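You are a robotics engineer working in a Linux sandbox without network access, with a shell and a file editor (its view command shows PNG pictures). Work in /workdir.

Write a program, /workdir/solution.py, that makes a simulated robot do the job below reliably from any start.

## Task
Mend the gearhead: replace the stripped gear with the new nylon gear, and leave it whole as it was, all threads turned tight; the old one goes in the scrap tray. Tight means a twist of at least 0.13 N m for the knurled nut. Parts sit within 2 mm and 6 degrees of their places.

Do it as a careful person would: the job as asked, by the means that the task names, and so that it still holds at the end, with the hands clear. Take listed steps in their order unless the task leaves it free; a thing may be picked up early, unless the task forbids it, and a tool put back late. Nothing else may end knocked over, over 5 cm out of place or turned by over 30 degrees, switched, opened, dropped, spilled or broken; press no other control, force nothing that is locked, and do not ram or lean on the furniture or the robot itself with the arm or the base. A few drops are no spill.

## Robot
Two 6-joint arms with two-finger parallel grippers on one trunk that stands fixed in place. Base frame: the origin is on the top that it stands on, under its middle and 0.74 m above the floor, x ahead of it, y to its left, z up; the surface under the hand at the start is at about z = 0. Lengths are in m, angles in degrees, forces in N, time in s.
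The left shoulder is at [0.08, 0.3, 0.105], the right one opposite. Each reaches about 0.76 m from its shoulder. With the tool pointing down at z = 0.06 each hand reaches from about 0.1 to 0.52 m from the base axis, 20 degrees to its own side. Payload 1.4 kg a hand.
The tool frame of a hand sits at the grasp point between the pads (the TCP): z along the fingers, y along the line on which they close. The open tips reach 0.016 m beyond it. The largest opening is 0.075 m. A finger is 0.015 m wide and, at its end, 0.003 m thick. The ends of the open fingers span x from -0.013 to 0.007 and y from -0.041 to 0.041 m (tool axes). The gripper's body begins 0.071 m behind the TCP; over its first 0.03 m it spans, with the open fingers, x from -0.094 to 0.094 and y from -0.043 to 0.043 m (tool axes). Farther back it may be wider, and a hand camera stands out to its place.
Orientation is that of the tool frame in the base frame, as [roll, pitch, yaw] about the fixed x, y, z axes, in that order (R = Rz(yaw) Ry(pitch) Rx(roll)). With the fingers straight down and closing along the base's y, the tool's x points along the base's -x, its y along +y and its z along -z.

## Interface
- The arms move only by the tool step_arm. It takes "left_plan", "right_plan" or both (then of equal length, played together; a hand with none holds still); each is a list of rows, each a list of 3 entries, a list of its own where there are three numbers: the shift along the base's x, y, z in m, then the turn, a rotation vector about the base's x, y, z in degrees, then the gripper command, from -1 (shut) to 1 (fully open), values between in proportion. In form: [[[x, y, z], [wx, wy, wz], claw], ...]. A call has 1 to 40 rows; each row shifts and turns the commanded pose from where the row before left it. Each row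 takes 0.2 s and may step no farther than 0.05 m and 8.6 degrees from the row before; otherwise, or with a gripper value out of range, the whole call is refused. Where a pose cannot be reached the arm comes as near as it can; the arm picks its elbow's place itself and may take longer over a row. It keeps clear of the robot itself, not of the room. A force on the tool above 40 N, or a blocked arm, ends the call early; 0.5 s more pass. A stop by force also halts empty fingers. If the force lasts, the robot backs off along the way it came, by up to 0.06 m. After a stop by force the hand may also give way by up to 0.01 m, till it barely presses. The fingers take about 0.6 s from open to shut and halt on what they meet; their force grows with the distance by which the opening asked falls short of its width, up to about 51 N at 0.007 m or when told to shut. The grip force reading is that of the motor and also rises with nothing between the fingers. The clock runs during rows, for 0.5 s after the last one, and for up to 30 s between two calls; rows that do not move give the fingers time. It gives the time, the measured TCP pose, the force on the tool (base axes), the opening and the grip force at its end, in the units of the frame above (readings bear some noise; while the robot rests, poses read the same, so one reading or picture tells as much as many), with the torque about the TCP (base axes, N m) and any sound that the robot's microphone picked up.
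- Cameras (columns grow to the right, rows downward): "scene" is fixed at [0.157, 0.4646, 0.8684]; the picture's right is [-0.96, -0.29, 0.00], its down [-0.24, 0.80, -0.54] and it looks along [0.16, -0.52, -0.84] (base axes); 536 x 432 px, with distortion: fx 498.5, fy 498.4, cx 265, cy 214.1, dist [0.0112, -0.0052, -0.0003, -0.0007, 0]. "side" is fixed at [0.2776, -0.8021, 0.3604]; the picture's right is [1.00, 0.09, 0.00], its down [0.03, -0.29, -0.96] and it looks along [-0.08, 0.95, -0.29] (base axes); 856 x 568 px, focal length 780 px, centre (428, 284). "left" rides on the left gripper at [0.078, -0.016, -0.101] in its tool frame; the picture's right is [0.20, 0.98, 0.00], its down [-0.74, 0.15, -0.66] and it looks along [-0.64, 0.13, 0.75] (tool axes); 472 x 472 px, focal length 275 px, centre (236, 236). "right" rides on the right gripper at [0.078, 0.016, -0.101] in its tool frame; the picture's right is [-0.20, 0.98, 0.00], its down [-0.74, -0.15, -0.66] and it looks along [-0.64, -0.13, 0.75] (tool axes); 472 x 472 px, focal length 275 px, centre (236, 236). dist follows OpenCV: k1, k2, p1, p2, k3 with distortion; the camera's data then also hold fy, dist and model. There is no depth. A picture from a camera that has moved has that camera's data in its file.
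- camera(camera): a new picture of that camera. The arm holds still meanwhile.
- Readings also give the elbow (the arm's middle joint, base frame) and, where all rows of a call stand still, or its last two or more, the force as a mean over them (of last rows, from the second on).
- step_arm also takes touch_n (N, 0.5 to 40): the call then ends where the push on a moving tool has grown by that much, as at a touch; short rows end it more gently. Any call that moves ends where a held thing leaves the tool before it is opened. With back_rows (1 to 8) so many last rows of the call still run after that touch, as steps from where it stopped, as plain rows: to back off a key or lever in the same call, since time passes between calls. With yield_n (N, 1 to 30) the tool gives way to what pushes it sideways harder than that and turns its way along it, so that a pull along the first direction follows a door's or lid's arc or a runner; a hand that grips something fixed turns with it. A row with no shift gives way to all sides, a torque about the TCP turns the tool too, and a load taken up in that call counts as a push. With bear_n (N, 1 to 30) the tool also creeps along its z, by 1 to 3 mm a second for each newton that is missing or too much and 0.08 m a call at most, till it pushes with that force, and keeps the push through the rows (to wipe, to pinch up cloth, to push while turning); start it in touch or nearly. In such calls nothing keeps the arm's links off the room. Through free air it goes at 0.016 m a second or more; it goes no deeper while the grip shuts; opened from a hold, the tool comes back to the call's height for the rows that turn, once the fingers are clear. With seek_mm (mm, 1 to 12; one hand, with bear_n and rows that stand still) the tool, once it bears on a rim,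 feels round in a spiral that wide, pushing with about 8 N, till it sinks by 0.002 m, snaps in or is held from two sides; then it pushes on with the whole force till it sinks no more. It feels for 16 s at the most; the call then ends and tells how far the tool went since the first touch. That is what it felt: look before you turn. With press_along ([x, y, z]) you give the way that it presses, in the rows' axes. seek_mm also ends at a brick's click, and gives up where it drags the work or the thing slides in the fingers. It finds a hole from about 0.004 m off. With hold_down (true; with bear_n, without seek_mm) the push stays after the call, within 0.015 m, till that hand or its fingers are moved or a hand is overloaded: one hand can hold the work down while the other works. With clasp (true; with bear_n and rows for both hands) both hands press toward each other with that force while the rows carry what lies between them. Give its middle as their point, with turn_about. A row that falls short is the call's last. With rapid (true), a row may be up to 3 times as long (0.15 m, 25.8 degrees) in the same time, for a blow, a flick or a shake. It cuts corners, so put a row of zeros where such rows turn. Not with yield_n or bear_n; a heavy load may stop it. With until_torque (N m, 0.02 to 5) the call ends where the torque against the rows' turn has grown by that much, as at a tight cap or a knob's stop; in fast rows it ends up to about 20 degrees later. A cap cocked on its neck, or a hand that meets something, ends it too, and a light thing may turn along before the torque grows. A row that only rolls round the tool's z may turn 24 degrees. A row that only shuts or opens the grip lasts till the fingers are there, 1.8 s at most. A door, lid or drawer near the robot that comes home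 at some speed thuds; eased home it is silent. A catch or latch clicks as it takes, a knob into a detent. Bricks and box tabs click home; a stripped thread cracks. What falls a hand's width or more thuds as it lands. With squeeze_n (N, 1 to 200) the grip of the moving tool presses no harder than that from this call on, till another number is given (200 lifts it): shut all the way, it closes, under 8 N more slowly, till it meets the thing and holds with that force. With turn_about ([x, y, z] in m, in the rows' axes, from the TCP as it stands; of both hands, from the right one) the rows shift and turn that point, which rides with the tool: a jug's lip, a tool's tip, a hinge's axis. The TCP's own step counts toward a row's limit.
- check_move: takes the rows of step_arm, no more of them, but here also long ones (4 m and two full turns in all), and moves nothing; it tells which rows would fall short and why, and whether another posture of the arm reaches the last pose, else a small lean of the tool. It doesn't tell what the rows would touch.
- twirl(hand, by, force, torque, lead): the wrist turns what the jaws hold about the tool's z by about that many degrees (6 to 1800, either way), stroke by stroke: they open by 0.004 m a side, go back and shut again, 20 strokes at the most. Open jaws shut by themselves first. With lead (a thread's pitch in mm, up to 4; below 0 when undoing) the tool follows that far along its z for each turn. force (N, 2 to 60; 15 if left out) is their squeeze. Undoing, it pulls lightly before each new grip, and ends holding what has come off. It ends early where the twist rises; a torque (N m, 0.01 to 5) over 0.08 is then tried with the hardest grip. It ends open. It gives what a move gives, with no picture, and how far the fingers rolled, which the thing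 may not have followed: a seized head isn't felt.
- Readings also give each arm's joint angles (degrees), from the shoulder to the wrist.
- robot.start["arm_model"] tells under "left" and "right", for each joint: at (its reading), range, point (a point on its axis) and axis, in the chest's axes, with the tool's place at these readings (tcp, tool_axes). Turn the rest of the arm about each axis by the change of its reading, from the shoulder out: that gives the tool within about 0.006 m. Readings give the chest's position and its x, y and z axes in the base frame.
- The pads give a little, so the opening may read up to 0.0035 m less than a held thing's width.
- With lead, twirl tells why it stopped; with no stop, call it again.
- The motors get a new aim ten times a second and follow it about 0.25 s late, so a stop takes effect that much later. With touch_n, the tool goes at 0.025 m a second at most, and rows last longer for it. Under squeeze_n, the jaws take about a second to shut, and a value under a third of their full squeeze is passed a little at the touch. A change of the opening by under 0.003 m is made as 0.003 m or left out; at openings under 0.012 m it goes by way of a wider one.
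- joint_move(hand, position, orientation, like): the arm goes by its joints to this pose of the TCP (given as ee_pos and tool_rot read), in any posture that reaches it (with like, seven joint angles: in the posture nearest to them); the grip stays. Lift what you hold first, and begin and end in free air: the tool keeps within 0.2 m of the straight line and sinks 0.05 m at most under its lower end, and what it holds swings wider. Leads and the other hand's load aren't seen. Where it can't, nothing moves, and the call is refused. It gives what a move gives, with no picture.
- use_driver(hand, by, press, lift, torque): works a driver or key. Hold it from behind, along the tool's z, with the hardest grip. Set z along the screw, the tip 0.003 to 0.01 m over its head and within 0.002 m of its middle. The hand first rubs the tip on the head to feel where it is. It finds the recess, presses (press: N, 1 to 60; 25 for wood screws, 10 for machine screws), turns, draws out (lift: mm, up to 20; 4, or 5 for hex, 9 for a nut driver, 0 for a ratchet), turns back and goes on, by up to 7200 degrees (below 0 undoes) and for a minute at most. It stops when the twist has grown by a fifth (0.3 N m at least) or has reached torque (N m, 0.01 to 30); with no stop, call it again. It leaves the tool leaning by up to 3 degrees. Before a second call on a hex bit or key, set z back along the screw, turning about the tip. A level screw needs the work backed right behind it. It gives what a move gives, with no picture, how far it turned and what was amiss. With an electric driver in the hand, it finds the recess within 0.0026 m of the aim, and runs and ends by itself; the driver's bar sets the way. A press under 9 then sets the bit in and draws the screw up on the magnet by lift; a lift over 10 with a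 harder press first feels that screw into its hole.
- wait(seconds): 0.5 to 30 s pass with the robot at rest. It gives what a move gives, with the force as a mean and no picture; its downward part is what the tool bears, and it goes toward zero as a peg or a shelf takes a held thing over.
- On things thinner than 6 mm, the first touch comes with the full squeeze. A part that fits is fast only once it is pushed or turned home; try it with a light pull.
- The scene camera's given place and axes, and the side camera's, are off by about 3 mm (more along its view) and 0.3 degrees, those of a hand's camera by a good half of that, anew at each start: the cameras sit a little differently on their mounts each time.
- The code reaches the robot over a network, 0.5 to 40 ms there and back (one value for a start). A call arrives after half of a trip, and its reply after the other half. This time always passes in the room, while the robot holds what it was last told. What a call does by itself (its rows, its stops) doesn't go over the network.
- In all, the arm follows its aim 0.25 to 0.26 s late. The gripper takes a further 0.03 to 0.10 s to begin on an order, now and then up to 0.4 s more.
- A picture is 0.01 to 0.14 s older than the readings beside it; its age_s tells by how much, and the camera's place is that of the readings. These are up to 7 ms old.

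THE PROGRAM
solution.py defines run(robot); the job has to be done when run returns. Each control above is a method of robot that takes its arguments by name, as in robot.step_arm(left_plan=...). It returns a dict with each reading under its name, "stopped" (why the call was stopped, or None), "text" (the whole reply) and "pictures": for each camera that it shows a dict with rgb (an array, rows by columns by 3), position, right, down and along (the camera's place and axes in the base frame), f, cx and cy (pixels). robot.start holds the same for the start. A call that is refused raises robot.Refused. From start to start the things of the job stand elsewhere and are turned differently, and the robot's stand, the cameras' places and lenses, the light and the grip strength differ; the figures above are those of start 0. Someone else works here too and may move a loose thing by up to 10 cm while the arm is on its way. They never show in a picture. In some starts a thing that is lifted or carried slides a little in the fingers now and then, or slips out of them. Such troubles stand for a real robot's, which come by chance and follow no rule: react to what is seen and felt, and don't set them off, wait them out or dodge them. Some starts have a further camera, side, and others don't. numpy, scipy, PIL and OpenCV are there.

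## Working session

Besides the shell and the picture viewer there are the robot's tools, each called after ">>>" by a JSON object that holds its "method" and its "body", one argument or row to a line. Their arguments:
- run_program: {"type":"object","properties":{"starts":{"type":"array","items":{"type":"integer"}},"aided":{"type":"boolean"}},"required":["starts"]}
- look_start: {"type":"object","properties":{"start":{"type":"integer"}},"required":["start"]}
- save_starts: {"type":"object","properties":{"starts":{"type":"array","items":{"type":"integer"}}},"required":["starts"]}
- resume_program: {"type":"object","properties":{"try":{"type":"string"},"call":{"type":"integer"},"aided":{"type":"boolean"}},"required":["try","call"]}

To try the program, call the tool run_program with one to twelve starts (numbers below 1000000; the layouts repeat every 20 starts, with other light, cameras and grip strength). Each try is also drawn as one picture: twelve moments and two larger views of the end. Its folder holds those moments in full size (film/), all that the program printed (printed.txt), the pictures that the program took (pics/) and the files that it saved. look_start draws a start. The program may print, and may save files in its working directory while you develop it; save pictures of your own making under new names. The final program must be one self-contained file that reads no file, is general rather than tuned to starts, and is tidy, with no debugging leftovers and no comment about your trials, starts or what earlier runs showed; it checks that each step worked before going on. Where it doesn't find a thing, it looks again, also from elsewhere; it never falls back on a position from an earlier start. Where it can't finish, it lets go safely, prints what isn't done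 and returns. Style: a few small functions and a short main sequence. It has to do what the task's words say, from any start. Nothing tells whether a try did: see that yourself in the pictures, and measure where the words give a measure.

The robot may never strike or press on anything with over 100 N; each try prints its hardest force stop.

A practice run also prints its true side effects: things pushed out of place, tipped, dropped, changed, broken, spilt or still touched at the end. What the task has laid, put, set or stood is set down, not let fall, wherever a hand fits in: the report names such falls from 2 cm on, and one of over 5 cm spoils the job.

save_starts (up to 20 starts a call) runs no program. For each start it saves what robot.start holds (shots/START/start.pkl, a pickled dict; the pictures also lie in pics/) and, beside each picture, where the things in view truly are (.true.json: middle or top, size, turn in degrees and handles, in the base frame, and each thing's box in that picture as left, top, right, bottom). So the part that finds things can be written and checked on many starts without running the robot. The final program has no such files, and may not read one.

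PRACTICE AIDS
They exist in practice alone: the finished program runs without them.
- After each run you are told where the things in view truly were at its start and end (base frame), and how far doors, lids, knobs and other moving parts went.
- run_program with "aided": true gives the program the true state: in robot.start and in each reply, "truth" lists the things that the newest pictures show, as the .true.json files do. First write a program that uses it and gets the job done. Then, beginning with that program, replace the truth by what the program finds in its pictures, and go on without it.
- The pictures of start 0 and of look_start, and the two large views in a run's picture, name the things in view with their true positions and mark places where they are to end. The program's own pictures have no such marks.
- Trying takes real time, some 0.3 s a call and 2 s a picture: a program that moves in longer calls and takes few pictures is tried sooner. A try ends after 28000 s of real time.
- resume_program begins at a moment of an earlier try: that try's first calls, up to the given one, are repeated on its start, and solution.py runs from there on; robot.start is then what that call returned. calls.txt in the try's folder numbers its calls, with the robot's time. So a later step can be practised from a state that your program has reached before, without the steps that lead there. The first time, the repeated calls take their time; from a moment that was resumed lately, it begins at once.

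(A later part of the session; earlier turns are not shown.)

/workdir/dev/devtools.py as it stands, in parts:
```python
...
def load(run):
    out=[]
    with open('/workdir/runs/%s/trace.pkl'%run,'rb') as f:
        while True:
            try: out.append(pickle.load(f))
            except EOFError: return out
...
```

>>> {"method": "run_program", "body": {
  "starts": [203,204,205,206,207,208,209,210,211,212,213,214]
}}

```text
start 203: the program ran to its end; ended at 923 s after 717 calls; force stops 0; side effects: none; picture: runs/024_start203/film.png
truly, at the start (base frame, m): gearhead cover middle [0.22, -0.13, 0.041], turned -90.0 degrees; new nylon gear middle [0.3, -0.22, 0.008], turned -164.0 degrees; output gear middle [0.22, -0.16, 0.051], turned -90.0 degrees; knurled nut middle [0.2, -0.071, 0.06], turned -90.0 degrees; knurled nut middle [0.24, -0.071, 0.06], turned -90.0 degrees; knurled nut middle [0.2, -0.189, 0.06], turned -90.0 degrees; knurled nut middle [0.239, -0.189, 0.06], turned -90.0 degrees; scrap top [0.245, 0.064, 0.004], turned -121.0 degrees; parts tray middle [0.29, -0.46, 0.01], turned -90.0 degrees; scrap tray middle [0.245, 0.064, 0.018], turned -121.0 degrees; gearhead leaflet middle [0.512, -0.017, 0.133], turned -78.0 degrees; taped stock carton middle [0.595, -0.58, 0.055], turned -94.0 degrees
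truly, at the end (base frame, m): gearhead cover middle [0.22, -0.13, 0.041], turned -90.0 degrees; brass gear middle [0.22, -0.101, 0.031], turned -90.0 degrees; new nylon gear middle [0.22, -0.13, 0.039], turned -104.0 degrees; output gear middle [0.22, -0.16, 0.051], turned -97.0 degrees; knurled nut middle [0.201, -0.071, 0.059], turned 93.0 degrees; knurled nut middle [0.24, -0.071, 0.059], turned 88.0 degrees; knurled nut middle [0.201, -0.189, 0.059], turned 84.0 degrees; knurled nut middle [0.24, -0.189, 0.059], turned 80.0 degrees; stripped gear middle [0.246, 0.064, 0.012], turned -60.0 degrees; scrap top [0.245, 0.065, 0.004], turned -121.0 degrees; parts tray middle [0.29, -0.46, 0.01], turned -90.0 degrees; scrap tray middle [0.245, 0.065, 0.018], turned -121.0 degrees; gearhead leaflet middle [0.512, -0.017, 0.133], turned -78.0 degrees; taped stock carton middle [0.595, -0.58, 0.055], turned -94.0 degrees

start 204: the program ran to its end; ended at 927 s after 717 calls; force stops 0; side effects: none; picture: runs/024_start204/film.png
truly, at the start (base frame, m): gearhead cover middle [0.27, 0.02, 0.041], turned -90.0 degrees; new nylon gear middle [0.093, 0.002, 0.008], turned 99.0 degrees; output gear middle [0.27, -0.01, 0.051], turned -90.0 degrees; knurled nut middle [0.25, 0.079, 0.06], turned -90.0 degrees; knurled nut middle [0.29, 0.079, 0.06], turned -90.0 degrees; knurled nut middle [0.25, -0.039, 0.06], turned -90.0 degrees; knurled nut middle [0.289, -0.039, 0.06], turned -90.0 degrees; scrap top [0.38, 0.342, 0.004], turned -61.0 degrees; scrap tray middle [0.38, 0.342, 0.018], turned -61.0 degrees; parts tray middle [0.34, -0.31, 0.01], turned -90.0 degrees; taped stock carton middle [0.645, -0.43, 0.055], turned -94.0 degrees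; gearhead leaflet middle [0.573, -0.016, 0.133], turned -79.0 degrees
truly, at the end (base frame, m): gearhead cover middle [0.27, 0.019, 0.041], turned -90.0 degrees; new nylon gear middle [0.27, 0.021, 0.039], turned 131.0 degrees; output gear middle [0.27, -0.01, 0.051], turned -95.0 degrees; knurled nut middle [0.251, 0.079, 0.059], turned 94.0 degrees; knurled nut middle [0.29, 0.079, 0.059], turned 90.0 degrees; knurled nut middle [0.251, -0.039, 0.059], turned 31.0 degrees; knurled nut middle [0.29, -0.039, 0.059], turned 94.0 degrees; scrap top [0.38, 0.342, 0.004], turned -61.0 degrees; parts tray middle [0.34, -0.31, 0.01], turned -90.0 degrees; scrap tray middle [0.38, 0.342, 0.018], turned -61.0 degrees; taped stock carton middle [0.645, -0.43, 0.055], turned -94.0 degrees; gearhead leaflet middle [0.573, -0.016, 0.133], turned -79.0 degrees

start 205: the program ran to its end; ended at 917 s after 716 calls; force stops 0; side effects: none; picture: runs/024_start205/film.png
truly, at the start (base frame, m): gearhead cover middle [0.32, -0.13, 0.041], turned -90.0 degrees; new nylon gear middle [0.301, -0.271, 0.008], turned -166.0 degrees; output gear middle [0.32, -0.16, 0.051], turned -90.0 degrees; knurled nut middle [0.3, -0.071, 0.06], turned -90.0 degrees; knurled nut middle [0.34, -0.071, 0.06], turned -90.0 degrees; knurled nut middle [0.3, -0.189, 0.06], turned -90.0 degrees; knurled nut middle [0.339, -0.189, 0.06], turned -90.0 degrees; scrap top [0.426, 0.135, 0.004], turned -74.0 degrees; scrap tray middle [0.426, 0.135, 0.018], turned -74.0 degrees; gearhead leaflet middle [0.563, -0.184, 0.133], turned -93.0 degrees; parts tray middle [0.39, -0.46, 0.01], turned -90.0 degrees; taped stock carton middle [0.695, -0.58, 0.055], turned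 -94.0 degrees
truly, at the end (base frame, m): gearhead cover middle [0.32, -0.13, 0.041], turned -90.0 degrees; new nylon gear middle [0.32, -0.13, 0.039], turned -75.0 degrees; output gear middle [0.32, -0.16, 0.051], turned -96.0 degrees; knurled nut middle [0.3, -0.071, 0.059], turned 89.0 degrees; knurled nut middle [0.339, -0.071, 0.059], turned 95.0 degrees; knurled nut middle [0.3, -0.189, 0.059], turned 77.0 degrees; knurled nut middle [0.339, -0.189, 0.059], turned 158.0 degrees; stripped gear middle [0.423, 0.134, 0.012], turned -75.0 degrees; scrap top [0.426, 0.135, 0.004], turned -74.0 degrees; parts tray middle [0.39, -0.46, 0.01], turned -90.0 degrees; scrap tray middle [0.426, 0.135, 0.018], turned -74.0 degrees; gearhead leaflet middle [0.563, -0.184, 0.133], turned -93.0 degrees

start 206: the program ran to its end; ended at 919 s after 725 calls; force stops 0; side effects: none; picture: runs/024_start206/film.png
truly, at the start (base frame, m): gearhead cover middle [0.22, -0.13, 0.041], turned -90.0 degrees; new nylon gear middle [0.218, -0.327, 0.008], turned -65.0 degrees; output gear middle [0.22, -0.16, 0.051], turned -90.0 degrees; knurled nut middle [0.2, -0.071, 0.06], turned -90.0 degrees; knurled nut middle [0.24, -0.071, 0.06], turned -90.0 degrees; knurled nut middle [0.2, -0.189, 0.06], turned -90.0 degrees; knurled nut middle [0.239, -0.189, 0.06], turned -90.0 degrees; scrap top [0.227, 0.215, 0.004], turned -109.0 degrees; gearhead leaflet middle [0.467, -0.133, 0.133], turned -74.0 degrees; scrap tray middle [0.227, 0.215, 0.018], turned -109.0 degrees; parts tray middle [0.29, -0.46, 0.01], turned -90.0 degrees; taped stock carton middle [0.595, -0.58, 0.055], turned -94.0 degrees
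truly, at the end (base frame, m): gearhead cover middle [0.22, -0.13, 0.041], turned -90.0 degrees; new nylon gear middle [0.22, -0.13, 0.039], turned -21.0 degrees; output gear middle [0.22, -0.16, 0.051], turned -132.0 degrees; knurled nut middle [0.201, -0.071, 0.059], turned 164.0 degrees; knurled nut middle [0.24, -0.071, 0.059], turned -76.0 degrees; knurled nut middle [0.201, -0.189, 0.059], turned 61.0 degrees; knurled nut middle [0.239, -0.189, 0.059], turned 87.0 degrees; stripped gear middle [0.228, 0.217, 0.012], turned -45.0 degrees; scrap top [0.227, 0.215, 0.004], turned -109.0 degrees; scrap tray middle [0.227, 0.215, 0.018], turned -109.0 degrees; parts tray middle [0.29, -0.46, 0.01], turned -90.0 degrees; gearhead leaflet middle [0.467, -0.133, 0.133], turned -74.0 degrees; taped stock carton middle [0.595, -0.58, 0.055], turned -94.0 degrees

start 207: the program ran to its end; ended at 926 s after 718 calls; force stops 0; side effects: none; picture: runs/024_start207/film.png
truly, at the start (base frame, m): gearhead cover middle [0.32, -0.08, 0.041], turned -90.0 degrees; new nylon gear middle [0.152, -0.1, 0.008], turned 56.0 degrees; output gear middle [0.32, -0.11, 0.051], turned -90.0 degrees; knurled nut middle [0.3, -0.021, 0.06], turned -90.0 degrees; knurled nut middle [0.34, -0.021, 0.06], turned -90.0 degrees; knurled nut middle [0.3, -0.139, 0.06], turned -90.0 degrees; knurled nut middle [0.339, -0.139, 0.06], turned -90.0 degrees; scrap top [0.428, 0.192, 0.004], turned -107.0 degrees; scrap tray middle [0.428, 0.192, 0.018], turned -107.0 degrees; parts tray middle [0.39, -0.41, 0.01], turned -90.0 degrees; gearhead leaflet middle [0.647, -0.122, 0.133], turned -86.0 degrees; taped stock carton middle [0.695, -0.53, 0.055], turned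 -94.0 degrees
truly, at the end (base frame, m): gearhead cover middle [0.32, -0.08, 0.041], turned -90.0 degrees; new nylon gear middle [0.32, -0.079, 0.039], turned 76.0 degrees; output gear middle [0.32, -0.11, 0.051], turned -97.0 degrees; knurled nut middle [0.3, -0.021, 0.059], turned 97.0 degrees; knurled nut middle [0.34, -0.021, 0.059], turned 95.0 degrees; knurled nut middle [0.301, -0.139, 0.059], turned 88.0 degrees; knurled nut middle [0.339, -0.139, 0.059], turned 70.0 degrees; stripped gear middle [0.426, 0.191, 0.012], turned -35.0 degrees; scrap top [0.428, 0.192, 0.004], turned -107.0 degrees; parts tray middle [0.39, -0.41, 0.01], turned -90.0 degrees; scrap tray middle [0.428, 0.192, 0.018], turned -107.0 degrees; gearhead leaflet middle [0.647, -0.122, 0.133], turned -86.0 degrees

start 208: the program ran to its end; ended at 922 s after 719 calls; force stops 0; side effects: none; picture: runs/024_start208/film.png
truly, at the start (base frame, m): gearhead cover middle [0.32, -0.08, 0.041], turned -90.0 degrees; new nylon gear middle [0.329, -0.218, 0.008], turned -51.0 degrees; output gear middle [0.32, -0.11, 0.051], turned -90.0 degrees; knurled nut middle [0.3, -0.021, 0.06], turned -90.0 degrees; knurled nut middle [0.34, -0.021, 0.06], turned -90.0 degrees; knurled nut middle [0.3, -0.139, 0.06], turned -90.0 degrees; knurled nut middle [0.339, -0.139, 0.06], turned -90.0 degrees; scrap top [0.284, 0.259, 0.004], turned -63.0 degrees; scrap tray middle [0.284, 0.259, 0.018], turned -63.0 degrees; parts tray middle [0.39, -0.41, 0.01], turned -90.0 degrees; gearhead leaflet middle [0.583, -0.034, 0.133], turned -80.0 degrees; taped stock carton middle [0.695, -0.53, 0.055], turned -94.0 degrees
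truly, at the end (base frame, m): gearhead cover middle [0.32, -0.08, 0.041], turned -90.0 degrees; new nylon gear middle [0.32, -0.079, 0.039], turned 7.0 degrees; output gear middle [0.32, -0.11, 0.051], turned -93.0 degrees; knurled nut middle [0.301, -0.021, 0.059], turned 94.0 degrees; knurled nut middle [0.339, -0.021, 0.059], turned 71.0 degrees; knurled nut middle [0.301, -0.139, 0.059], turned 90.0 degrees; knurled nut middle [0.34, -0.139, 0.059], turned 74.0 degrees; stripped gear middle [0.28, 0.26, 0.012], turned -49.0 degrees; scrap top [0.284, 0.259, 0.004], turned -63.0 degrees; scrap tray middle [0.284, 0.259, 0.018], turned -63.0 degrees; parts tray middle [0.39, -0.41, 0.01], turned -90.0 degrees; gearhead leaflet middle [0.583, -0.034, 0.133], turned -80.0 degrees

start 209: the program ran to its end; ended at 922 s after 691 calls; force stops 0; side effects: none; picture: runs/024_start209/film.png
truly, at the start (base frame, m): gearhead cover middle [0.32, -0.08, 0.041], turned -90.0 degrees; new nylon gear middle [0.194, -0.077, 0.008], turned 61.0 degrees; output gear middle [0.32, -0.11, 0.051], turned -90.0 degrees; knurled nut middle [0.3, -0.021, 0.06], turned -90.0 degrees; knurled nut middle [0.34, -0.021, 0.06], turned -90.0 degrees; knurled nut middle [0.3, -0.139, 0.06], turned -90.0 degrees; knurled nut middle [0.339, -0.139, 0.06], turned -90.0 degrees; scrap top [0.272, 0.265, 0.004], turned -94.0 degrees; parts tray middle [0.39, -0.41, 0.01], turned -90.0 degrees; scrap tray middle [0.272, 0.265, 0.018], turned -94.0 degrees; gearhead leaflet middle [0.569, -0.093, 0.133], turned -101.0 degrees; taped stock carton middle [0.695, -0.53, 0.055], turned -94.0 degrees
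truly, at the end (base frame, m): gearhead cover middle [0.32, -0.08, 0.041], turned -90.0 degrees; new nylon gear middle [0.32, -0.079, 0.039], turned 103.0 degrees; output gear middle [0.32, -0.11, 0.051], turned -96.0 degrees; knurled nut middle [0.301, -0.021, 0.059], turned 92.0 degrees; knurled nut middle [0.34, -0.021, 0.059], turned 91.0 degrees; knurled nut middle [0.301, -0.139, 0.059], turned 85.0 degrees; knurled nut middle [0.34, -0.139, 0.059], turned 83.0 degrees; stripped gear middle [0.272, 0.268, 0.012], turned -50.0 degrees; scrap top [0.272, 0.265, 0.004], turned -94.0 degrees; scrap tray middle [0.272, 0.265, 0.018], turned -94.0 degrees; parts tray middle [0.39, -0.41, 0.01], turned -90.0 degrees; gearhead leaflet middle [0.569, -0.093, 0.133], turned -101.0 degrees

start 210: the program ran to its end; ended at 926 s after 730 calls; force stops 0; side effects: none; picture: runs/024_start210/film.png
truly, at the start (base frame, m): gearhead cover middle [0.27, 0.02, 0.041], turned -90.0 degrees; new nylon gear middle [0.106, -0.013, 0.008], turned -119.0 degrees; output gear middle [0.27, -0.01, 0.051], turned -90.0 degrees; knurled nut middle [0.25, 0.079, 0.06], turned -90.0 degrees; knurled nut middle [0.29, 0.079, 0.06], turned -90.0 degrees; knurled nut middle [0.25, -0.039, 0.06], turned -90.0 degrees; knurled nut middle [0.289, -0.039, 0.06], turned -90.0 degrees; scrap top [0.248, 0.26, 0.004], turned -101.0 degrees; parts tray middle [0.34, -0.31, 0.01], turned -90.0 degrees; scrap tray middle [0.248, 0.26, 0.018], turned -101.0 degrees; gearhead leaflet middle [0.531, 0.13, 0.133], turned -86.0 degrees; taped stock carton middle [0.645, -0.43, 0.055], turned -94.0 degrees
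truly, at the end (base frame, m): gearhead cover middle [0.27, 0.02, 0.041], turned -90.0 degrees; new nylon gear middle [0.27, 0.021, 0.039], turned -104.0 degrees; output gear middle [0.27, -0.01, 0.051], turned -83.0 degrees; knurled nut middle [0.251, 0.079, 0.059], turned 91.0 degrees; knurled nut middle [0.289, 0.079, 0.059], turned 90.0 degrees; knurled nut middle [0.251, -0.039, 0.059], turned 87.0 degrees; knurled nut middle [0.289, -0.039, 0.059], turned 87.0 degrees; stripped gear middle [0.248, 0.259, 0.012], turned -30.0 degrees; scrap top [0.248, 0.26, 0.004], turned -101.0 degrees; scrap tray middle [0.248, 0.26, 0.018], turned -101.0 degrees; parts tray middle [0.34, -0.31, 0.01], turned -90.0 degrees; gearhead leaflet middle [0.531, 0.13, 0.133], turned -86.0 degrees; taped stock carton middle [0.645, -0.43, 0.055], turned -94.0 degrees

start 211: the program ran to its end; ended at 913 s after 710 calls; force stops 0; side effects: none; picture: runs/024_start211/film.png
truly, at the start (base frame, m): gearhead cover middle [0.22, -0.13, 0.041], turned -90.0 degrees; new nylon gear middle [0.237, -0.266, 0.008], turned 138.0 degrees; output gear middle [0.22, -0.16, 0.051], turned -90.0 degrees; knurled nut middle [0.2, -0.071, 0.06], turned -90.0 degrees; knurled nut middle [0.24, -0.071, 0.06], turned -90.0 degrees; knurled nut middle [0.2, -0.189, 0.06], turned -90.0 degrees; knurled nut middle [0.239, -0.189, 0.06], turned -90.0 degrees; scrap top [0.278, 0.099, 0.004], turned -105.0 degrees; gearhead leaflet middle [0.532, -0.149, 0.133], turned -100.0 degrees; parts tray middle [0.29, -0.46, 0.01], turned -90.0 degrees; scrap tray middle [0.278, 0.099, 0.018], turned -105.0 degrees; taped stock carton middle [0.595, -0.58, 0.055], turned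 -94.0 degrees
truly, at the end (base frame, m): gearhead cover middle [0.22, -0.13, 0.041], turned -90.0 degrees; brass gear middle [0.22, -0.101, 0.031], turned -90.0 degrees; new nylon gear middle [0.22, -0.129, 0.039], turned -132.0 degrees; output gear middle [0.22, -0.16, 0.051], turned -98.0 degrees; knurled nut middle [0.201, -0.071, 0.059], turned 86.0 degrees; knurled nut middle [0.24, -0.189, 0.059], turned 56.0 degrees; stripped gear middle [0.278, 0.097, 0.012], turned -91.0 degrees; scrap top [0.278, 0.099, 0.004], turned -105.0 degrees; parts tray middle [0.29, -0.46, 0.01], turned -90.0 degrees; scrap tray middle [0.278, 0.099, 0.018], turned -105.0 degrees; gearhead leaflet middle [0.532, -0.149, 0.133], turned -100.0 degrees; taped stock carton middle [0.595, -0.58, 0.055], turned -94.0 degrees
The cover has slid in the fingers; trying again

start 212: the program ran to its end; ended at 913 s after 730 calls; force stops 0; side effects: none; picture: runs/024_start212/film.png
truly, at the start (base frame, m): gearhead cover middle [0.32, -0.03, 0.041], turned -90.0 degrees; new nylon gear middle [0.286, -0.212, 0.008], turned 52.0 degrees; output gear middle [0.32, -0.06, 0.051], turned -90.0 degrees; knurled nut middle [0.3, 0.029, 0.06], turned -90.0 degrees; knurled nut middle [0.34, 0.029, 0.06], turned -90.0 degrees; knurled nut middle [0.3, -0.089, 0.06], turned -90.0 degrees; knurled nut middle [0.339, -0.089, 0.06], turned -90.0 degrees; parts tray middle [0.39, -0.36, 0.01], turned -90.0 degrees; scrap tray middle [0.308, 0.207, 0.018], turned -91.0 degrees; gearhead leaflet middle [0.624, -0.072, 0.133], turned -85.0 degrees; taped stock carton middle [0.695, -0.48, 0.055], turned -94.0 degrees
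truly, at the end (base frame, m): gearhead cover middle [0.32, -0.03, 0.041], turned -90.0 degrees; new nylon gear middle [0.32, -0.029, 0.039], turned 131.0 degrees; output gear middle [0.32, -0.06, 0.051], turned -82.0 degrees; knurled nut middle [0.3, 0.029, 0.059], turned 95.0 degrees; knurled nut middle [0.339, 0.029, 0.059], turned 94.0 degrees; knurled nut middle [0.3, -0.089, 0.059], turned 121.0 degrees; knurled nut middle [0.339, -0.089, 0.059], turned 82.0 degrees; scrap tray middle [0.308, 0.207, 0.018], turned -91.0 degrees; parts tray middle [0.39, -0.36, 0.01], turned -90.0 degrees; gearhead leaflet middle [0.624, -0.072, 0.133], turned -85.0 degrees

start 213: the program ran to its end; ended at 915 s after 708 calls; force stops 0; side effects: none; picture: runs/024_start213/film.png
truly, at the start (base frame, m): gearhead cover middle [0.27, -0.13, 0.041], turned -90.0 degrees; new nylon gear middle [0.255, -0.001, 0.008], turned 113.0 degrees; output gear middle [0.27, -0.16, 0.051], turned -90.0 degrees; knurled nut middle [0.25, -0.071, 0.06], turned -90.0 degrees; knurled nut middle [0.29, -0.071, 0.06], turned -90.0 degrees; knurled nut middle [0.25, -0.189, 0.06], turned -90.0 degrees; knurled nut middle [0.289, -0.189, 0.06], turned -90.0 degrees; scrap top [0.252, 0.145, 0.004], turned -71.0 degrees; parts tray middle [0.34, -0.46, 0.01], turned -90.0 degrees; scrap tray middle [0.252, 0.145, 0.018], turned -71.0 degrees; gearhead leaflet middle [0.529, -0.003, 0.133], turned -77.0 degrees; taped stock carton middle [0.645, -0.58, 0.055], turned -94.0 degrees
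truly, at the end (base frame, m): gearhead cover middle [0.27, -0.13, 0.041], turned -90.0 degrees; brass gear middle [0.27, -0.101, 0.031], turned -90.0 degrees; new nylon gear middle [0.27, -0.13, 0.039], turned 131.0 degrees; output gear middle [0.27, -0.16, 0.051], turned -95.0 degrees; knurled nut middle [0.251, -0.071, 0.059], turned 89.0 degrees; knurled nut middle [0.29, -0.071, 0.059], turned 150.0 degrees; knurled nut middle [0.251, -0.189, 0.059], turned 94.0 degrees; knurled nut middle [0.29, -0.189, 0.059], turned 96.0 degrees; stripped gear middle [0.251, 0.148, 0.012], turned -24.0 degrees; scrap top [0.252, 0.145, 0.004], turned -71.0 degrees; parts tray middle [0.34, -0.46, 0.01], turned -90.0 degrees; scrap tray middle [0.252, 0.145, 0.018], turned -71.0 degrees; gearhead leaflet middle [0.529, -0.003, 0.133], turned -77.0 degrees

start 214: the program ran to its end; ended at 911 s after 700 calls; force stops 0; side effects: none; picture: runs/024_start214/film.png
truly, at the start (base frame, m): gearhead cover middle [0.27, -0.13, 0.041], turned -90.0 degrees; new nylon gear middle [0.17, -0.179, 0.008], turned -168.0 degrees; output gear middle [0.27, -0.16, 0.051], turned -90.0 degrees; knurled nut middle [0.25, -0.071, 0.06], turned -90.0 degrees; knurled nut middle [0.29, -0.071, 0.06], turned -90.0 degrees; knurled nut middle [0.25, -0.189, 0.06], turned -90.0 degrees; knurled nut middle [0.289, -0.189, 0.06], turned -90.0 degrees; scrap top [0.287, 0.218, 0.004], turned -115.0 degrees; scrap tray middle [0.287, 0.218, 0.018], turned -115.0 degrees; gearhead leaflet middle [0.532, -0.102, 0.133], turned -104.0 degrees; parts tray middle [0.34, -0.46, 0.01], turned -90.0 degrees; taped stock carton middle [0.645, -0.58, 0.055], turned -94.0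 degrees
truly, at the end (base frame, m): gearhead cover middle [0.27, -0.13, 0.041], turned -90.0 degrees; new nylon gear middle [0.27, -0.129, 0.039], turned -76.0 degrees; output gear middle [0.27, -0.16, 0.051], turned -31.0 degrees; knurled nut middle [0.25, -0.071, 0.059], turned 156.0 degrees; knurled nut middle [0.29, -0.071, 0.059], turned 73.0 degrees; knurled nut middle [0.251, -0.189, 0.059], turned 89.0 degrees; knurled nut middle [0.29, -0.189, 0.059], turned 89.0 degrees; stripped gear middle [0.288, 0.221, 0.012], turned 19.0 degrees; scrap top [0.287, 0.218, 0.004], turned -115.0 degrees; scrap tray middle [0.287, 0.218, 0.018], turned -115.0 degrees; parts tray middle [0.34, -0.46, 0.01], turned -90.0 degrees; gearhead leaflet middle [0.532, -0.102, 0.133], turned -104.0 degrees
The right hand was stopped on its way; trying again
```

View /workdir/runs/024_start204/film.png

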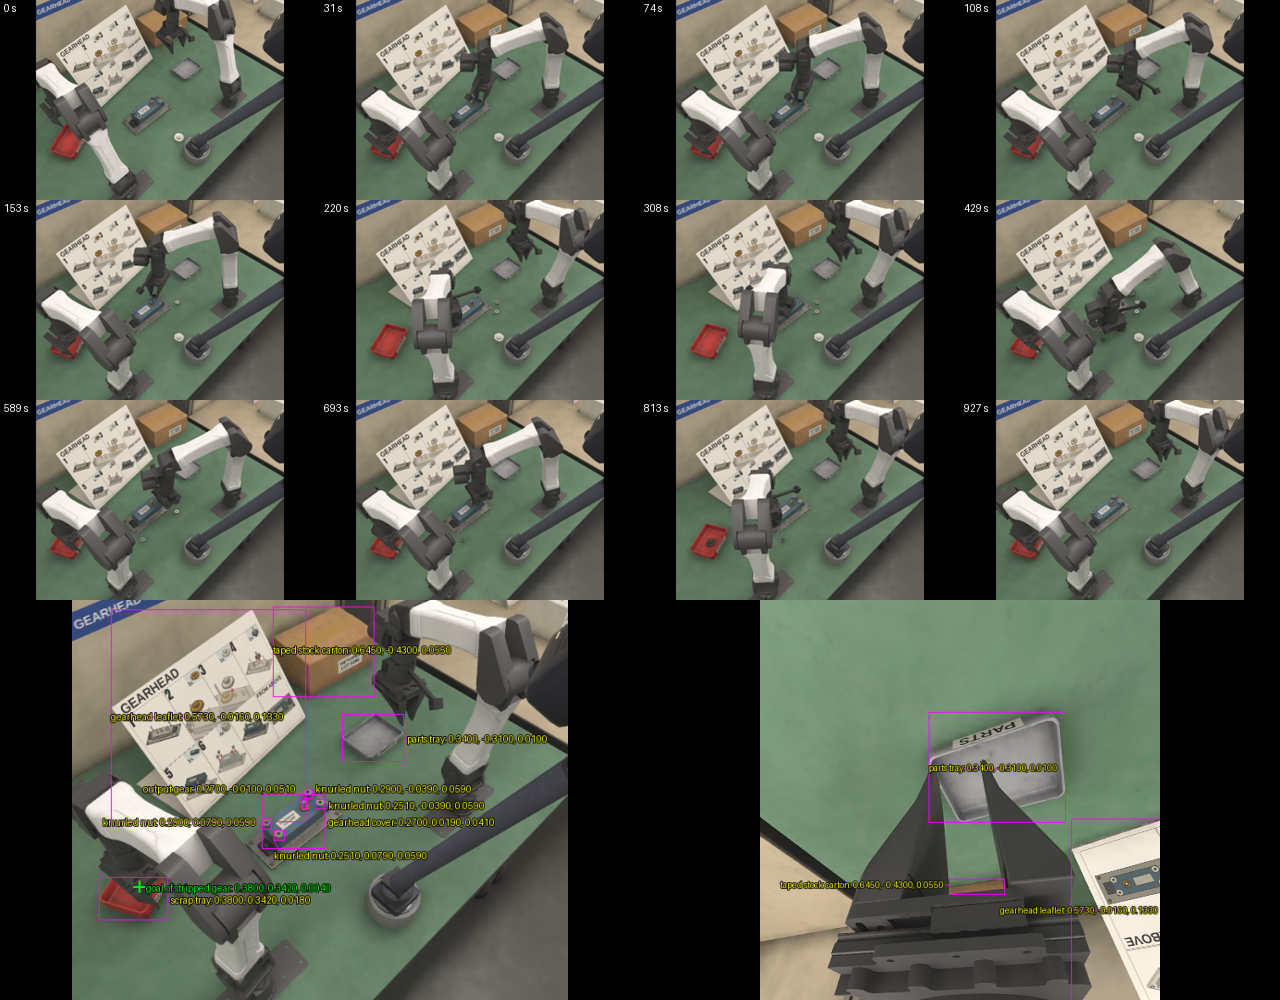

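View /workdir/runs/024_start211/film.png

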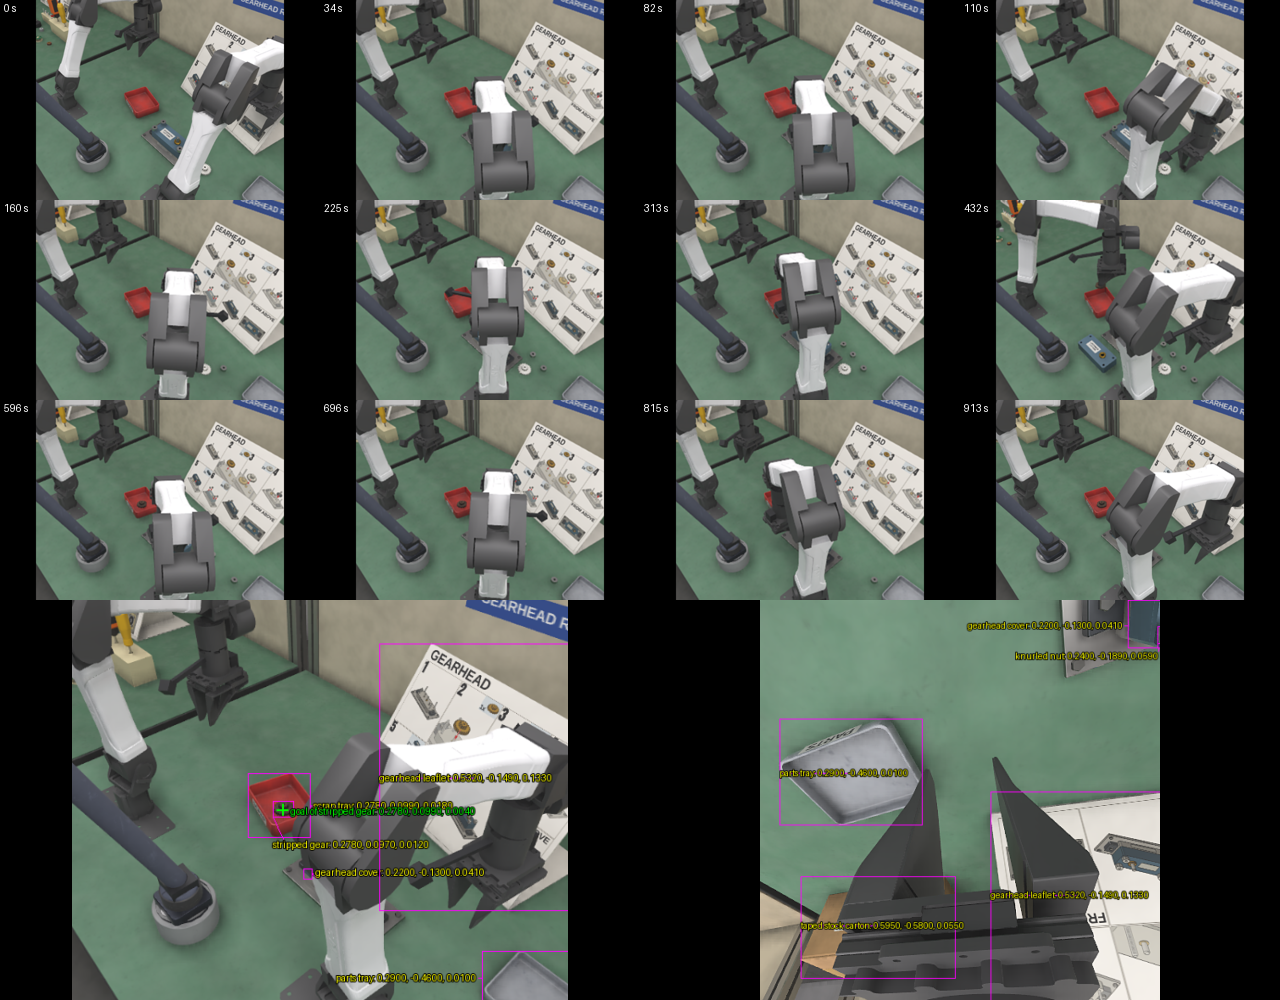

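```bash
cd /workdir/runs; ls 024_start204 024_start204/film; ls 024_start204/pics | wc -l; ls 024_start204/pics | tail -5; head -c 1500 024_start214/calls.txt; echo; grep -n -i "stop\|reach" 024_start214/calls.txt | cut -c1-300 | head
```

```text
024_start204:
calls.txt
film
film.png
pics
printed.txt
solution.py

024_start204/film:
00_0s.png
01_31s.png
02_74s.png
03_108s.png
04_153s.png
05_220s.png
06_308s.png
07_429s.png
08_589s.png
09_693s.png
10_813s.png
11_927s.png
192
715_left.png
719_left.json
719_left.png
721_left.json
721_left.png
1 1.8 s step_arm
2 3.3 s step_arm
3 3.3 s camera
4 3.3 s camera
5 3.3 s camera
6 3.4 s camera
7 7.9 s step_arm
8 7.9 s camera
9 10.2 s step_arm
10 10.2 s camera
11 13.2 s step_arm
12 13.2 s camera
13 15.8 s step_arm
14 15.8 s camera
15 18.4 s step_arm
16 20.4 s step_arm
17 20.4 s camera
18 23.4 s step_arm
19 23.4 s camera
20 26.0 s step_arm
21 26.0 s camera
22 29.4 s step_arm
23 29.4 s camera
24 30.2 s step_arm
25 30.2 s camera
26 31.4 s step_arm
27 34.5 s step_arm
28 35.4 s step_arm
29 36.1 s step_arm
30 40.1 s step_arm
31 43.3 s step_arm
32 44.2 s step_arm
33 45.0 s step_arm
34 47.9 s step_arm
35 51.2 s step_arm
36 52.1 s step_arm
37 52.9 s step_arm
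38 56.2 s step_arm
39 59.3 s step_arm
40 60.3 s step_arm
41 61.0 s step_arm
42 63.9 s step_arm
43 67.0 s step_arm
44 67.9 s step_arm
45 68.7 s step_arm
46 71.6 s step_arm
47 74.7 s step_arm
48 75.6 s step_arm
49 76.3 s step_arm
50 79.5 s step_arm
51 82.6 s step_arm
52 83.5 s step_arm
53 84.2 s step_arm
54 87.2 s step_arm
55 90.3 s step_arm
56 91.2 s step_arm
57 91.9 s step_arm
58 95.7 s step_arm
59 98.8 s step_arm
60 99.8 s step_arm
61 99.8 s camera
62 104.8 s step_arm
63 104.8 s camera
64 105.6 s step_arm
65 106.3 s step_arm
66 107.0 s step_arm
67 107.7 s step_arm
68 108.4 s step_arm
69 109.2 s step_arm
70 109.9 s step_arm
71 110.6 s step_arm
72 111.9 s step_arm
73 114.2 s step_arm
74 114.2 s camera
75 115.0 s step_arm
76 115.0 s camera
77 116.2 s step_arm
78 119.3 s step_arm
79 120.2 s step_arm
80 121.0 s step_arm
81 123.9 s s
```

```bash
cd /workdir; cat > dev/ends.py <<'E'
"""ends.py RUNPREFIX : last film frame and the last hand picture of each try"""
import sys,glob,cv2,numpy as np,re
ims=[]
for r in sys.argv[1:]:
    f=sorted(glob.glob(f'runs/{r}/film/*.png'))
    p=sorted(glob.glob(f'runs/{r}/pics/*.png'),key=lambda s:int(re.findall(r'/(\d+)_',s)[-1]))
    row=[cv2.resize(cv2.imread(x),(400,330)) for x in (f[-2],f[-1],p[-1],p[-3])]
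    im=np.hstack(row); cv2.putText(im,r,(5,20),0,.7,(0,255,255),2); ims.append(im)
cv2.imwrite('pics/ends.png',np.vstack(ims))
E
python3 dev/ends.py 024_start211 024_start212 024_start206 024_start214; awk '{d=$2-p; p=$2; printf "%s:%s%.1f ", $1, ($4=="camera"?"C":""), d} END{print ""}' runs/024_start214/calls.txt | fold -w 200
```

```text
1:1.8 2:1.5 3:C0.0 4:C0.0 5:C0.0 6:C0.1 7:4.5 8:C0.0 9:2.3 10:C0.0 11:3.0 12:C0.0 13:2.6 14:C0.0 15:2.6 16:2.0 17:C0.0 18:3.0 19:C0.0 20:2.6 21:C0.0 22:3.4 23:C0.0 24:0.8 25:C0.0 26:1.2 27:3.1 28:0.9 
29:0.7 30:4.0 31:3.2 32:0.9 33:0.8 34:2.9 35:3.3 36:0.9 37:0.8 38:3.3 39:3.1 40:1.0 41:0.7 42:2.9 43:3.1 44:0.9 45:0.8 46:2.9 47:3.1 48:0.9 49:0.7 50:3.2 51:3.1 52:0.9 53:0.7 54:3.0 55:3.1 56:0.9 57:0
.7 58:3.8 59:3.1 60:1.0 61:C0.0 62:5.0 63:C0.0 64:0.8 65:0.7 66:0.7 67:0.7 68:0.7 69:0.8 70:0.7 71:0.7 72:1.3 73:2.3 74:C0.0 75:0.8 76:C0.0 77:1.2 78:3.1 79:0.9 80:0.8 81:2.9 82:3.1 83:0.9 84:0.8 85:2
.9 86:3.1 87:0.9 88:0.7 89:3.2 90:3.1 91:0.9 92:0.7 93:3.4 94:3.2 95:0.9 96:0.7 97:3.2 98:3.2 99:0.9 100:0.7 101:3.2 102:3.2 103:0.9 104:0.7 105:3.2 106:3.2 107:0.9 108:0.7 109:3.1 110:3.1 111:1.0 112
:C0.0 113:5.0 114:C0.0 115:1.0 116:0.7 117:0.7 118:0.7 119:0.7 120:0.8 121:0.7 122:0.7 123:1.3 124:2.5 125:C0.1 126:0.7 127:C0.0 128:1.2 129:0.7 130:0.7 131:3.2 132:0.9 133:0.7 134:3.1 135:3.1 136:1.0
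 137:0.7 138:3.3 139:3.1 140:1.0 141:0.7 142:3.1 143:3.1 144:0.9 145:0.7 146:3.2 147:3.1 148:0.9 149:0.7 150:3.2 151:3.1 152:0.9 153:0.7 154:3.2 155:3.3 156:0.9 157:0.7 158:3.2 159:3.6 160:0.9 161:0.7
 162:3.1 163:3.2 164:0.9 165:C0.0 166:4.0 167:C0.0 168:1.0 169:0.7 170:0.7 171:0.7 172:0.7 173:0.8 174:0.7 175:1.3 176:2.5 177:C0.0 178:1.0 179:C0.0 180:1.2 181:0.7 182:3.1 183:0.9 184:0.7 185:3.8 186
:3.1 187:1.0 188:0.7 189:2.9 190:3.1 191:0.9 192:0.8 193:3.1 194:3.1 195:0.9 196:0.8 197:3.1 198:3.2 199:0.9 200:0.7 201:3.6 202:3.1 203:0.9 204:0.8 205:3.3 206:3.1 207:0.9 208:0.7 209:3.2 210:3.2 211
:0.9 212:0.7 213:3.3 214:3.2 215:0.9 216:C0.0 217:6.0 218:C0.1 219:1.0 220:0.7 221:0.8 222:0.7 223:0.7 224:0.7 225:0.7 226:0.8 227:1.3 228:2.9 229:C0.0 230:1.0 231:C0.0 232:0.9 233:0.8 234:1.1 235:C0.
0 236:2.5 237:2.0 238:C0.0 239:0.8 240:0.7 241:0.7 242:0.7 243:0.8 244:0.7 245:0.7 246:0.7 247:1.8 248:1.9 249:C0.0 250:0.8 251:C0.0 252:0.9 253:0.8 254:0.7 255:0.7 256:1.1 257:C0.0 258:1.6 259:1.9 26
0:C0.0 261:0.8 262:0.7 263:0.7 264:0.8 265:0.8 266:0.7 267:0.7 268:0.7 269:1.4 270:1.9 271:C0.0 272:1.0 273:C0.0 274:1.0 275:0.7 276:1.1 277:C0.0 278:1.7 279:2.4 280:C0.0 281:1.2 282:0.7 283:0.7 284:0
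.8 285:0.7 286:0.7 287:0.7 288:0.7 289:1.4 290:2.5 291:2.9 292:C0.0 293:2.2 294:C0.0 295:1.2 296:0.9 297:0.8 298:1.1 299:C0.0 300:4.8 301:C0.0 302:1.2 303:1.3 304:0.7 305:0.7 306:0.8 307:0.7 308:0.7 3
09:0.7 310:0.7 311:1.6 312:1.3 313:C0.0 314:1.6 315:2.4 316:C0.0 317:3.0 318:C0.0 319:1.3 320:0.9 321:1.0 322:1.5 323:1.8 324:C0.0 325:2.0 326:C0.0 327:1.4 328:0.9 329:0.7 330:0.7 331:1.2 332:C0.0 333
:3.7 334:C0.0 335:0.8 336:0.7 337:0.7 338:C0.0 339:0.8 340:0.7 341:0.7 342:0.8 343:0.7 344:0.7 345:0.7 346:0.8 347:0.7 348:0.7 349:0.7 350:0.7 351:0.7 352:C0.0 353:1.5 354:2.1 355:C0.0 356:1.9 357:C0.
0 358:2.1 359:C0.0 360:1.8 361:C0.0 362:1.1 363:0.9 364:0.7 365:1.1 366:C0.0 367:2.6 368:C0.0 369:0.8 370:0.7 371:0.8 372:C0.0 373:0.9 374:0.8 375:0.7 376:0.7 377:C0.0 378:0.8 379:0.7 380:0.7 381:0.8 
382:C0.0 383:0.8 384:0.7 385:0.7 386:0.7 387:0.7 388:0.8 389:0.7 390:0.7 391:0.7 392:0.7 393:0.7 394:0.8 395:0.7 396:0.7 397:0.7 398:0.8 399:0.7 400:0.7 401:C0.0 402:1.6 403:1.9 404:C0.1 405:1.7 406:C
0.0 407:1.0 408:0.9 409:0.7 410:0.7 411:0.8 412:1.1 413:C0.0 414:2.0 415:C0.0 416:0.8 417:0.7 418:0.7 419:C0.0 420:0.8 421:0.7 422:0.8 423:0.7 424:0.8 425:0.7 426:0.7 427:0.7 428:0.8 429:0.7 430:0.7 4
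31:0.7 432:0.7 433:0.8 434:0.7 435:0.7 436:0.7 437:0.7 438:0.7 439:0.8 440:0.7 441:C0.0 442:1.2 443:2.9 444:C0.0 445:1.8 446:C0.0 447:1.0 448:1.0 449:0.8 450:1.1 451:C0.0 452:5.0 453:C0.0 454:0.8 455:
0.7 456:0.7 457:C0.0 458:0.8 459:C0.0 460:0.8 461:0.7 462:0.7 463:0.7 464:C0.1 465:0.7 466:0.8 467:0.7 468:0.8 469:0.7 470:0.7 471:0.8 472:0.7 473:2.7 474:0.7 475:0.9 476:0.8 477:2.9 478:3.1 479:3.1 4
80:3.2 481:3.2 482:3.1 483:3.3 484:3.1 485:3.1 486:3.1 487:3.7 488:3.1 489:3.1 490:1.2 491:0.7 492:0.7 493:0.7 494:0.7 495:0.8 496:0.7 497:0.7 498:0.7 499:0.7 500:0.8 501:0.7 502:2.9 503:1.1 504:0.7 5
05:1.0 506:0.7 507:0.7 508:1.1 509:3.0 510:C0.0 511:1.8 512:C0.0 513:1.0 514:0.9 515:0.7 516:1.2 517:C0.0 518:5.0 519:C0.0 520:0.7 521:0.8 522:0.7 523:C0.0 524:0.8 525:0.7 526:0.7 527:0.7 528:0.8 529:
0.7 530:0.7 531:0.7 532:0.8 533:2.7 534:0.7 535:0.9 536:0.7 537:3.2 538:3.1 539:3.1 540:3.2 541:3.2 542:3.1 543:3.2 544:3.2 545:2.9 546:3.1 547:3.1 548:3.2 549:3.5 550:1.2 551:0.7 552:0.7 553:0.7 554:
0.7 555:0.7 556:0.9 557:0.7 558:0.7 559:0.7 560:0.7 561:0.8 562:2.9 563:1.1 564:0.8 565:0.7 566:0.8 567:0.8 568:0.7 569:1.1 570:3.1 571:C0.0 572:2.2 573:C0.0 574:1.0 575:0.9 576:0.8 577:0.7 578:1.1 57
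9:C0.0 580:5.6 581:C0.0 582:0.8 583:0.7 584:0.7 585:C0.0 586:0.8 587:0.7 588:0.8 589:0.7 590:0.7 591:0.7 592:0.7 593:0.8 594:0.7 595:2.7 596:0.7 597:0.9 598:0.8 599:3.1 600:3.1 601:3.1 602:3.2 603:3.3
 604:3.1 605:3.2 606:3.1 607:2.9 608:3.1 609:3.2 610:3.1 611:3.1 612:1.1 613:0.7 614:0.8 615:0.7 616:0.7 617:0.7 618:0.7 619:0.9 620:0.7 621:0.7 622:0.7 623:0.7 624:3.6 625:1.1 626:0.7 627:0.7 628:0.7
 629:0.8 630:1.1 631:3.2 632:C0.0 633:1.6 634:C0.0 635:1.0 636:1.0 637:0.7 638:0.7 639:1.1 640:C0.0 641:5.4 642:C0.0 643:0.8 644:0.7 645:0.7 646:C0.1 647:0.8 648:0.7 649:0.7 650:0.7 651:C0.0 652:0.8 6
53:0.7 654:C0.0 655:0.9 656:0.7 657:0.7 658:0.7 659:0.7 660:0.8 661:0.7 662:0.7 663:0.7 664:3.0 665:0.7 666:0.9 667:0.7 668:3.3 669:3.3 670:3.3 671:3.1 672:3.2 673:3.1 674:3.5 675:3.2 676:3.1 677:3.1 
678:3.3 679:3.3 680:3.1 681:1.1 682:0.7 683:0.8 684:0.8 685:0.8 686:0.7 687:0.8 688:0.7 689:0.8 690:0.7 691:0.7 692:0.7 693:3.2 694:1.1 695:0.7 696:0.7 697:0.7 698:1.2 699:0.9 700:2.1 
```

View /workdir/pics/ends.png

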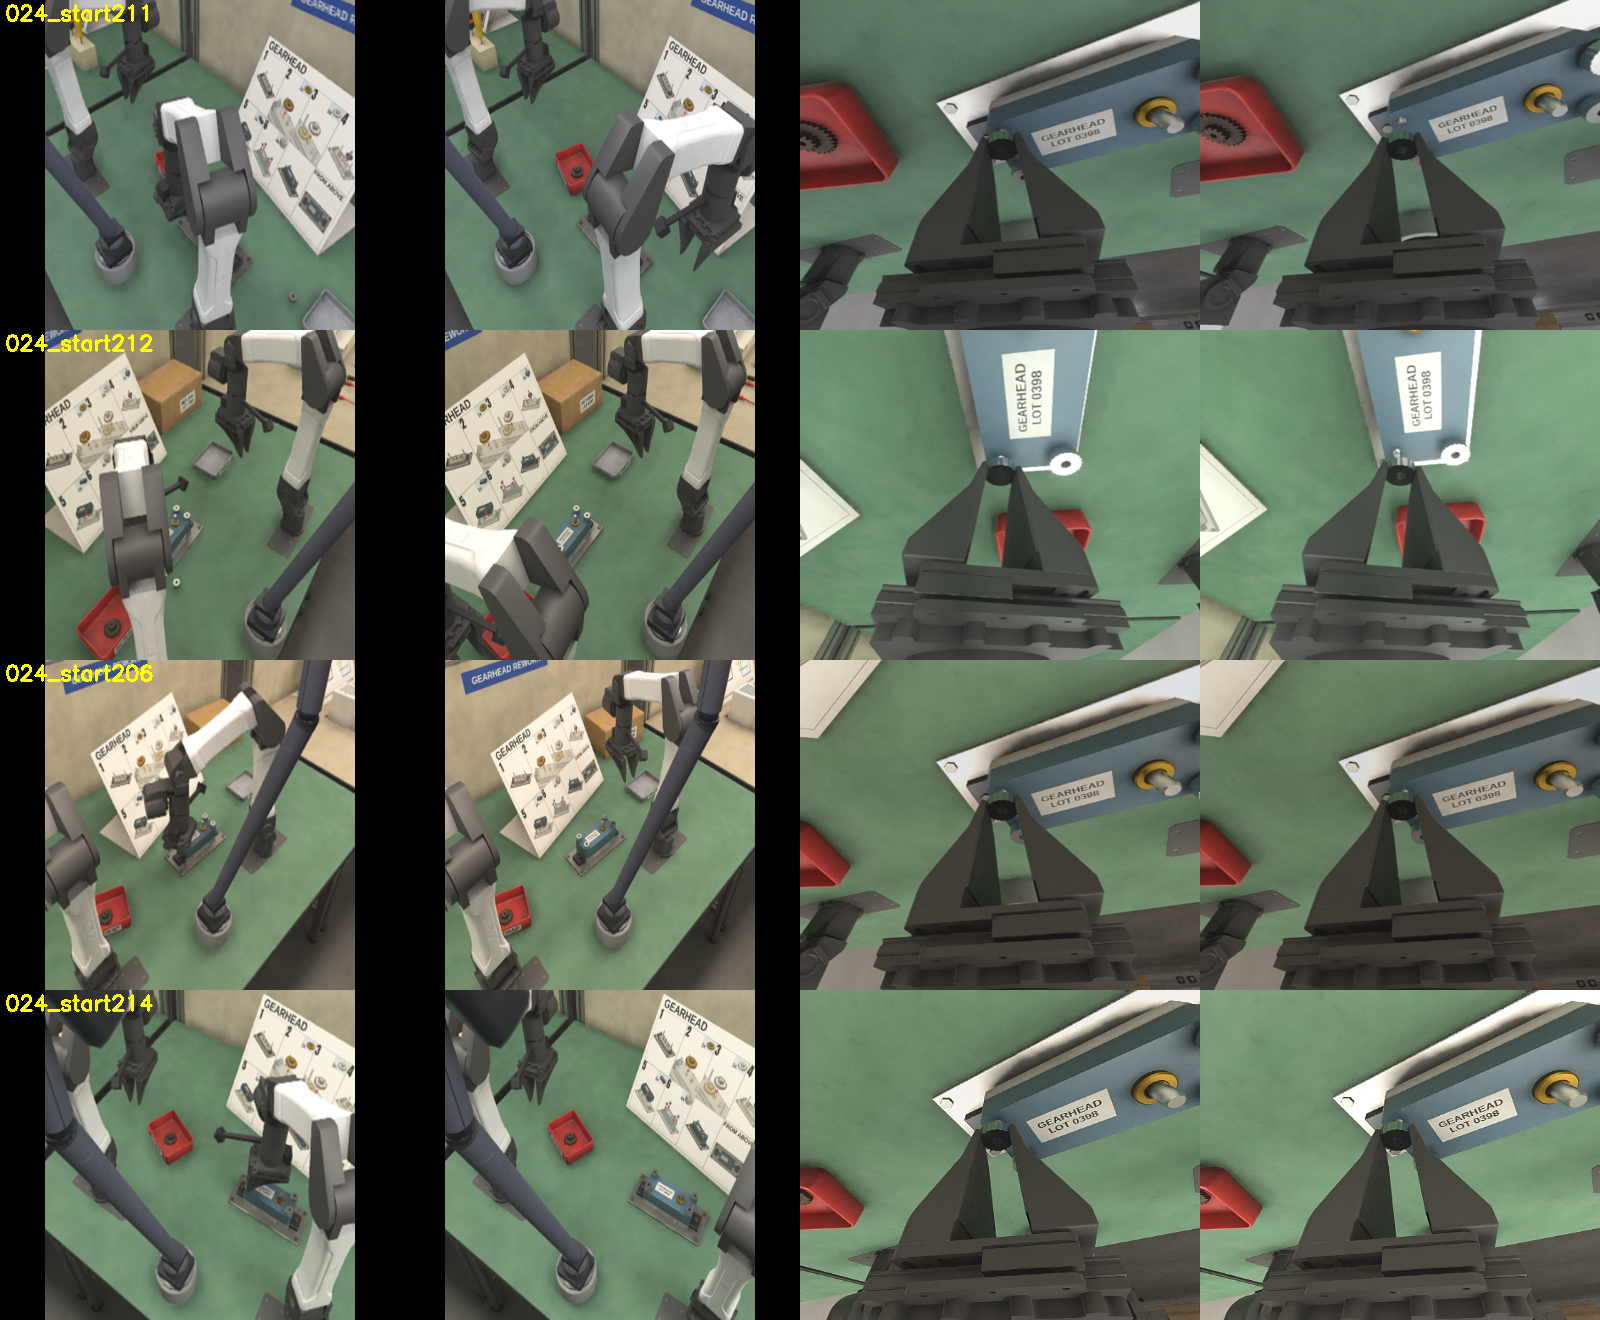

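```bash
cd /workdir; python3 - <<'E'
import cv2,numpy as np,glob,json
r='runs/024_start214/pics/'
ims=[]
for n in (316,318,324,326,332,355,357,359):
    f=glob.glob(r+'%03d_*.png'%n)[0]; im=cv2.imread(f); j=json.load(open(f[:-4]+'.json'))
    print(n,{k:np.round(v,3).tolist() for k,v in j.items() if k in('position','along')})
    cv2.putText(im,str(n),(5,20),0,.7,(0,255,255),2); ims.append(cv2.resize(im,(400,400)))
cv2.imwrite('pics/z2.png',np.vstack([np.hstack(ims[:4]),np.hstack(ims[4:])]))
E
sed -n 315,327p runs/024_start214/calls.txt; cat runs/024_start214/printed.txt
```

```text
315 452.7 s step_arm
316 452.7 s camera
317 455.7 s step_arm
318 455.7 s camera
319 457.0 s step_arm
320 457.9 s step_arm
321 458.9 s step_arm
322 460.4 s step_arm
323 462.2 s step_arm
324 462.2 s camera
325 464.2 s step_arm
326 464.2 s camera
327 465.6 s step_arm
The right hand was stopped on its way; trying againTraceback (most recent call last):
  File "<stdin>", line 5, in <module>
IndexError: list index out of range
```

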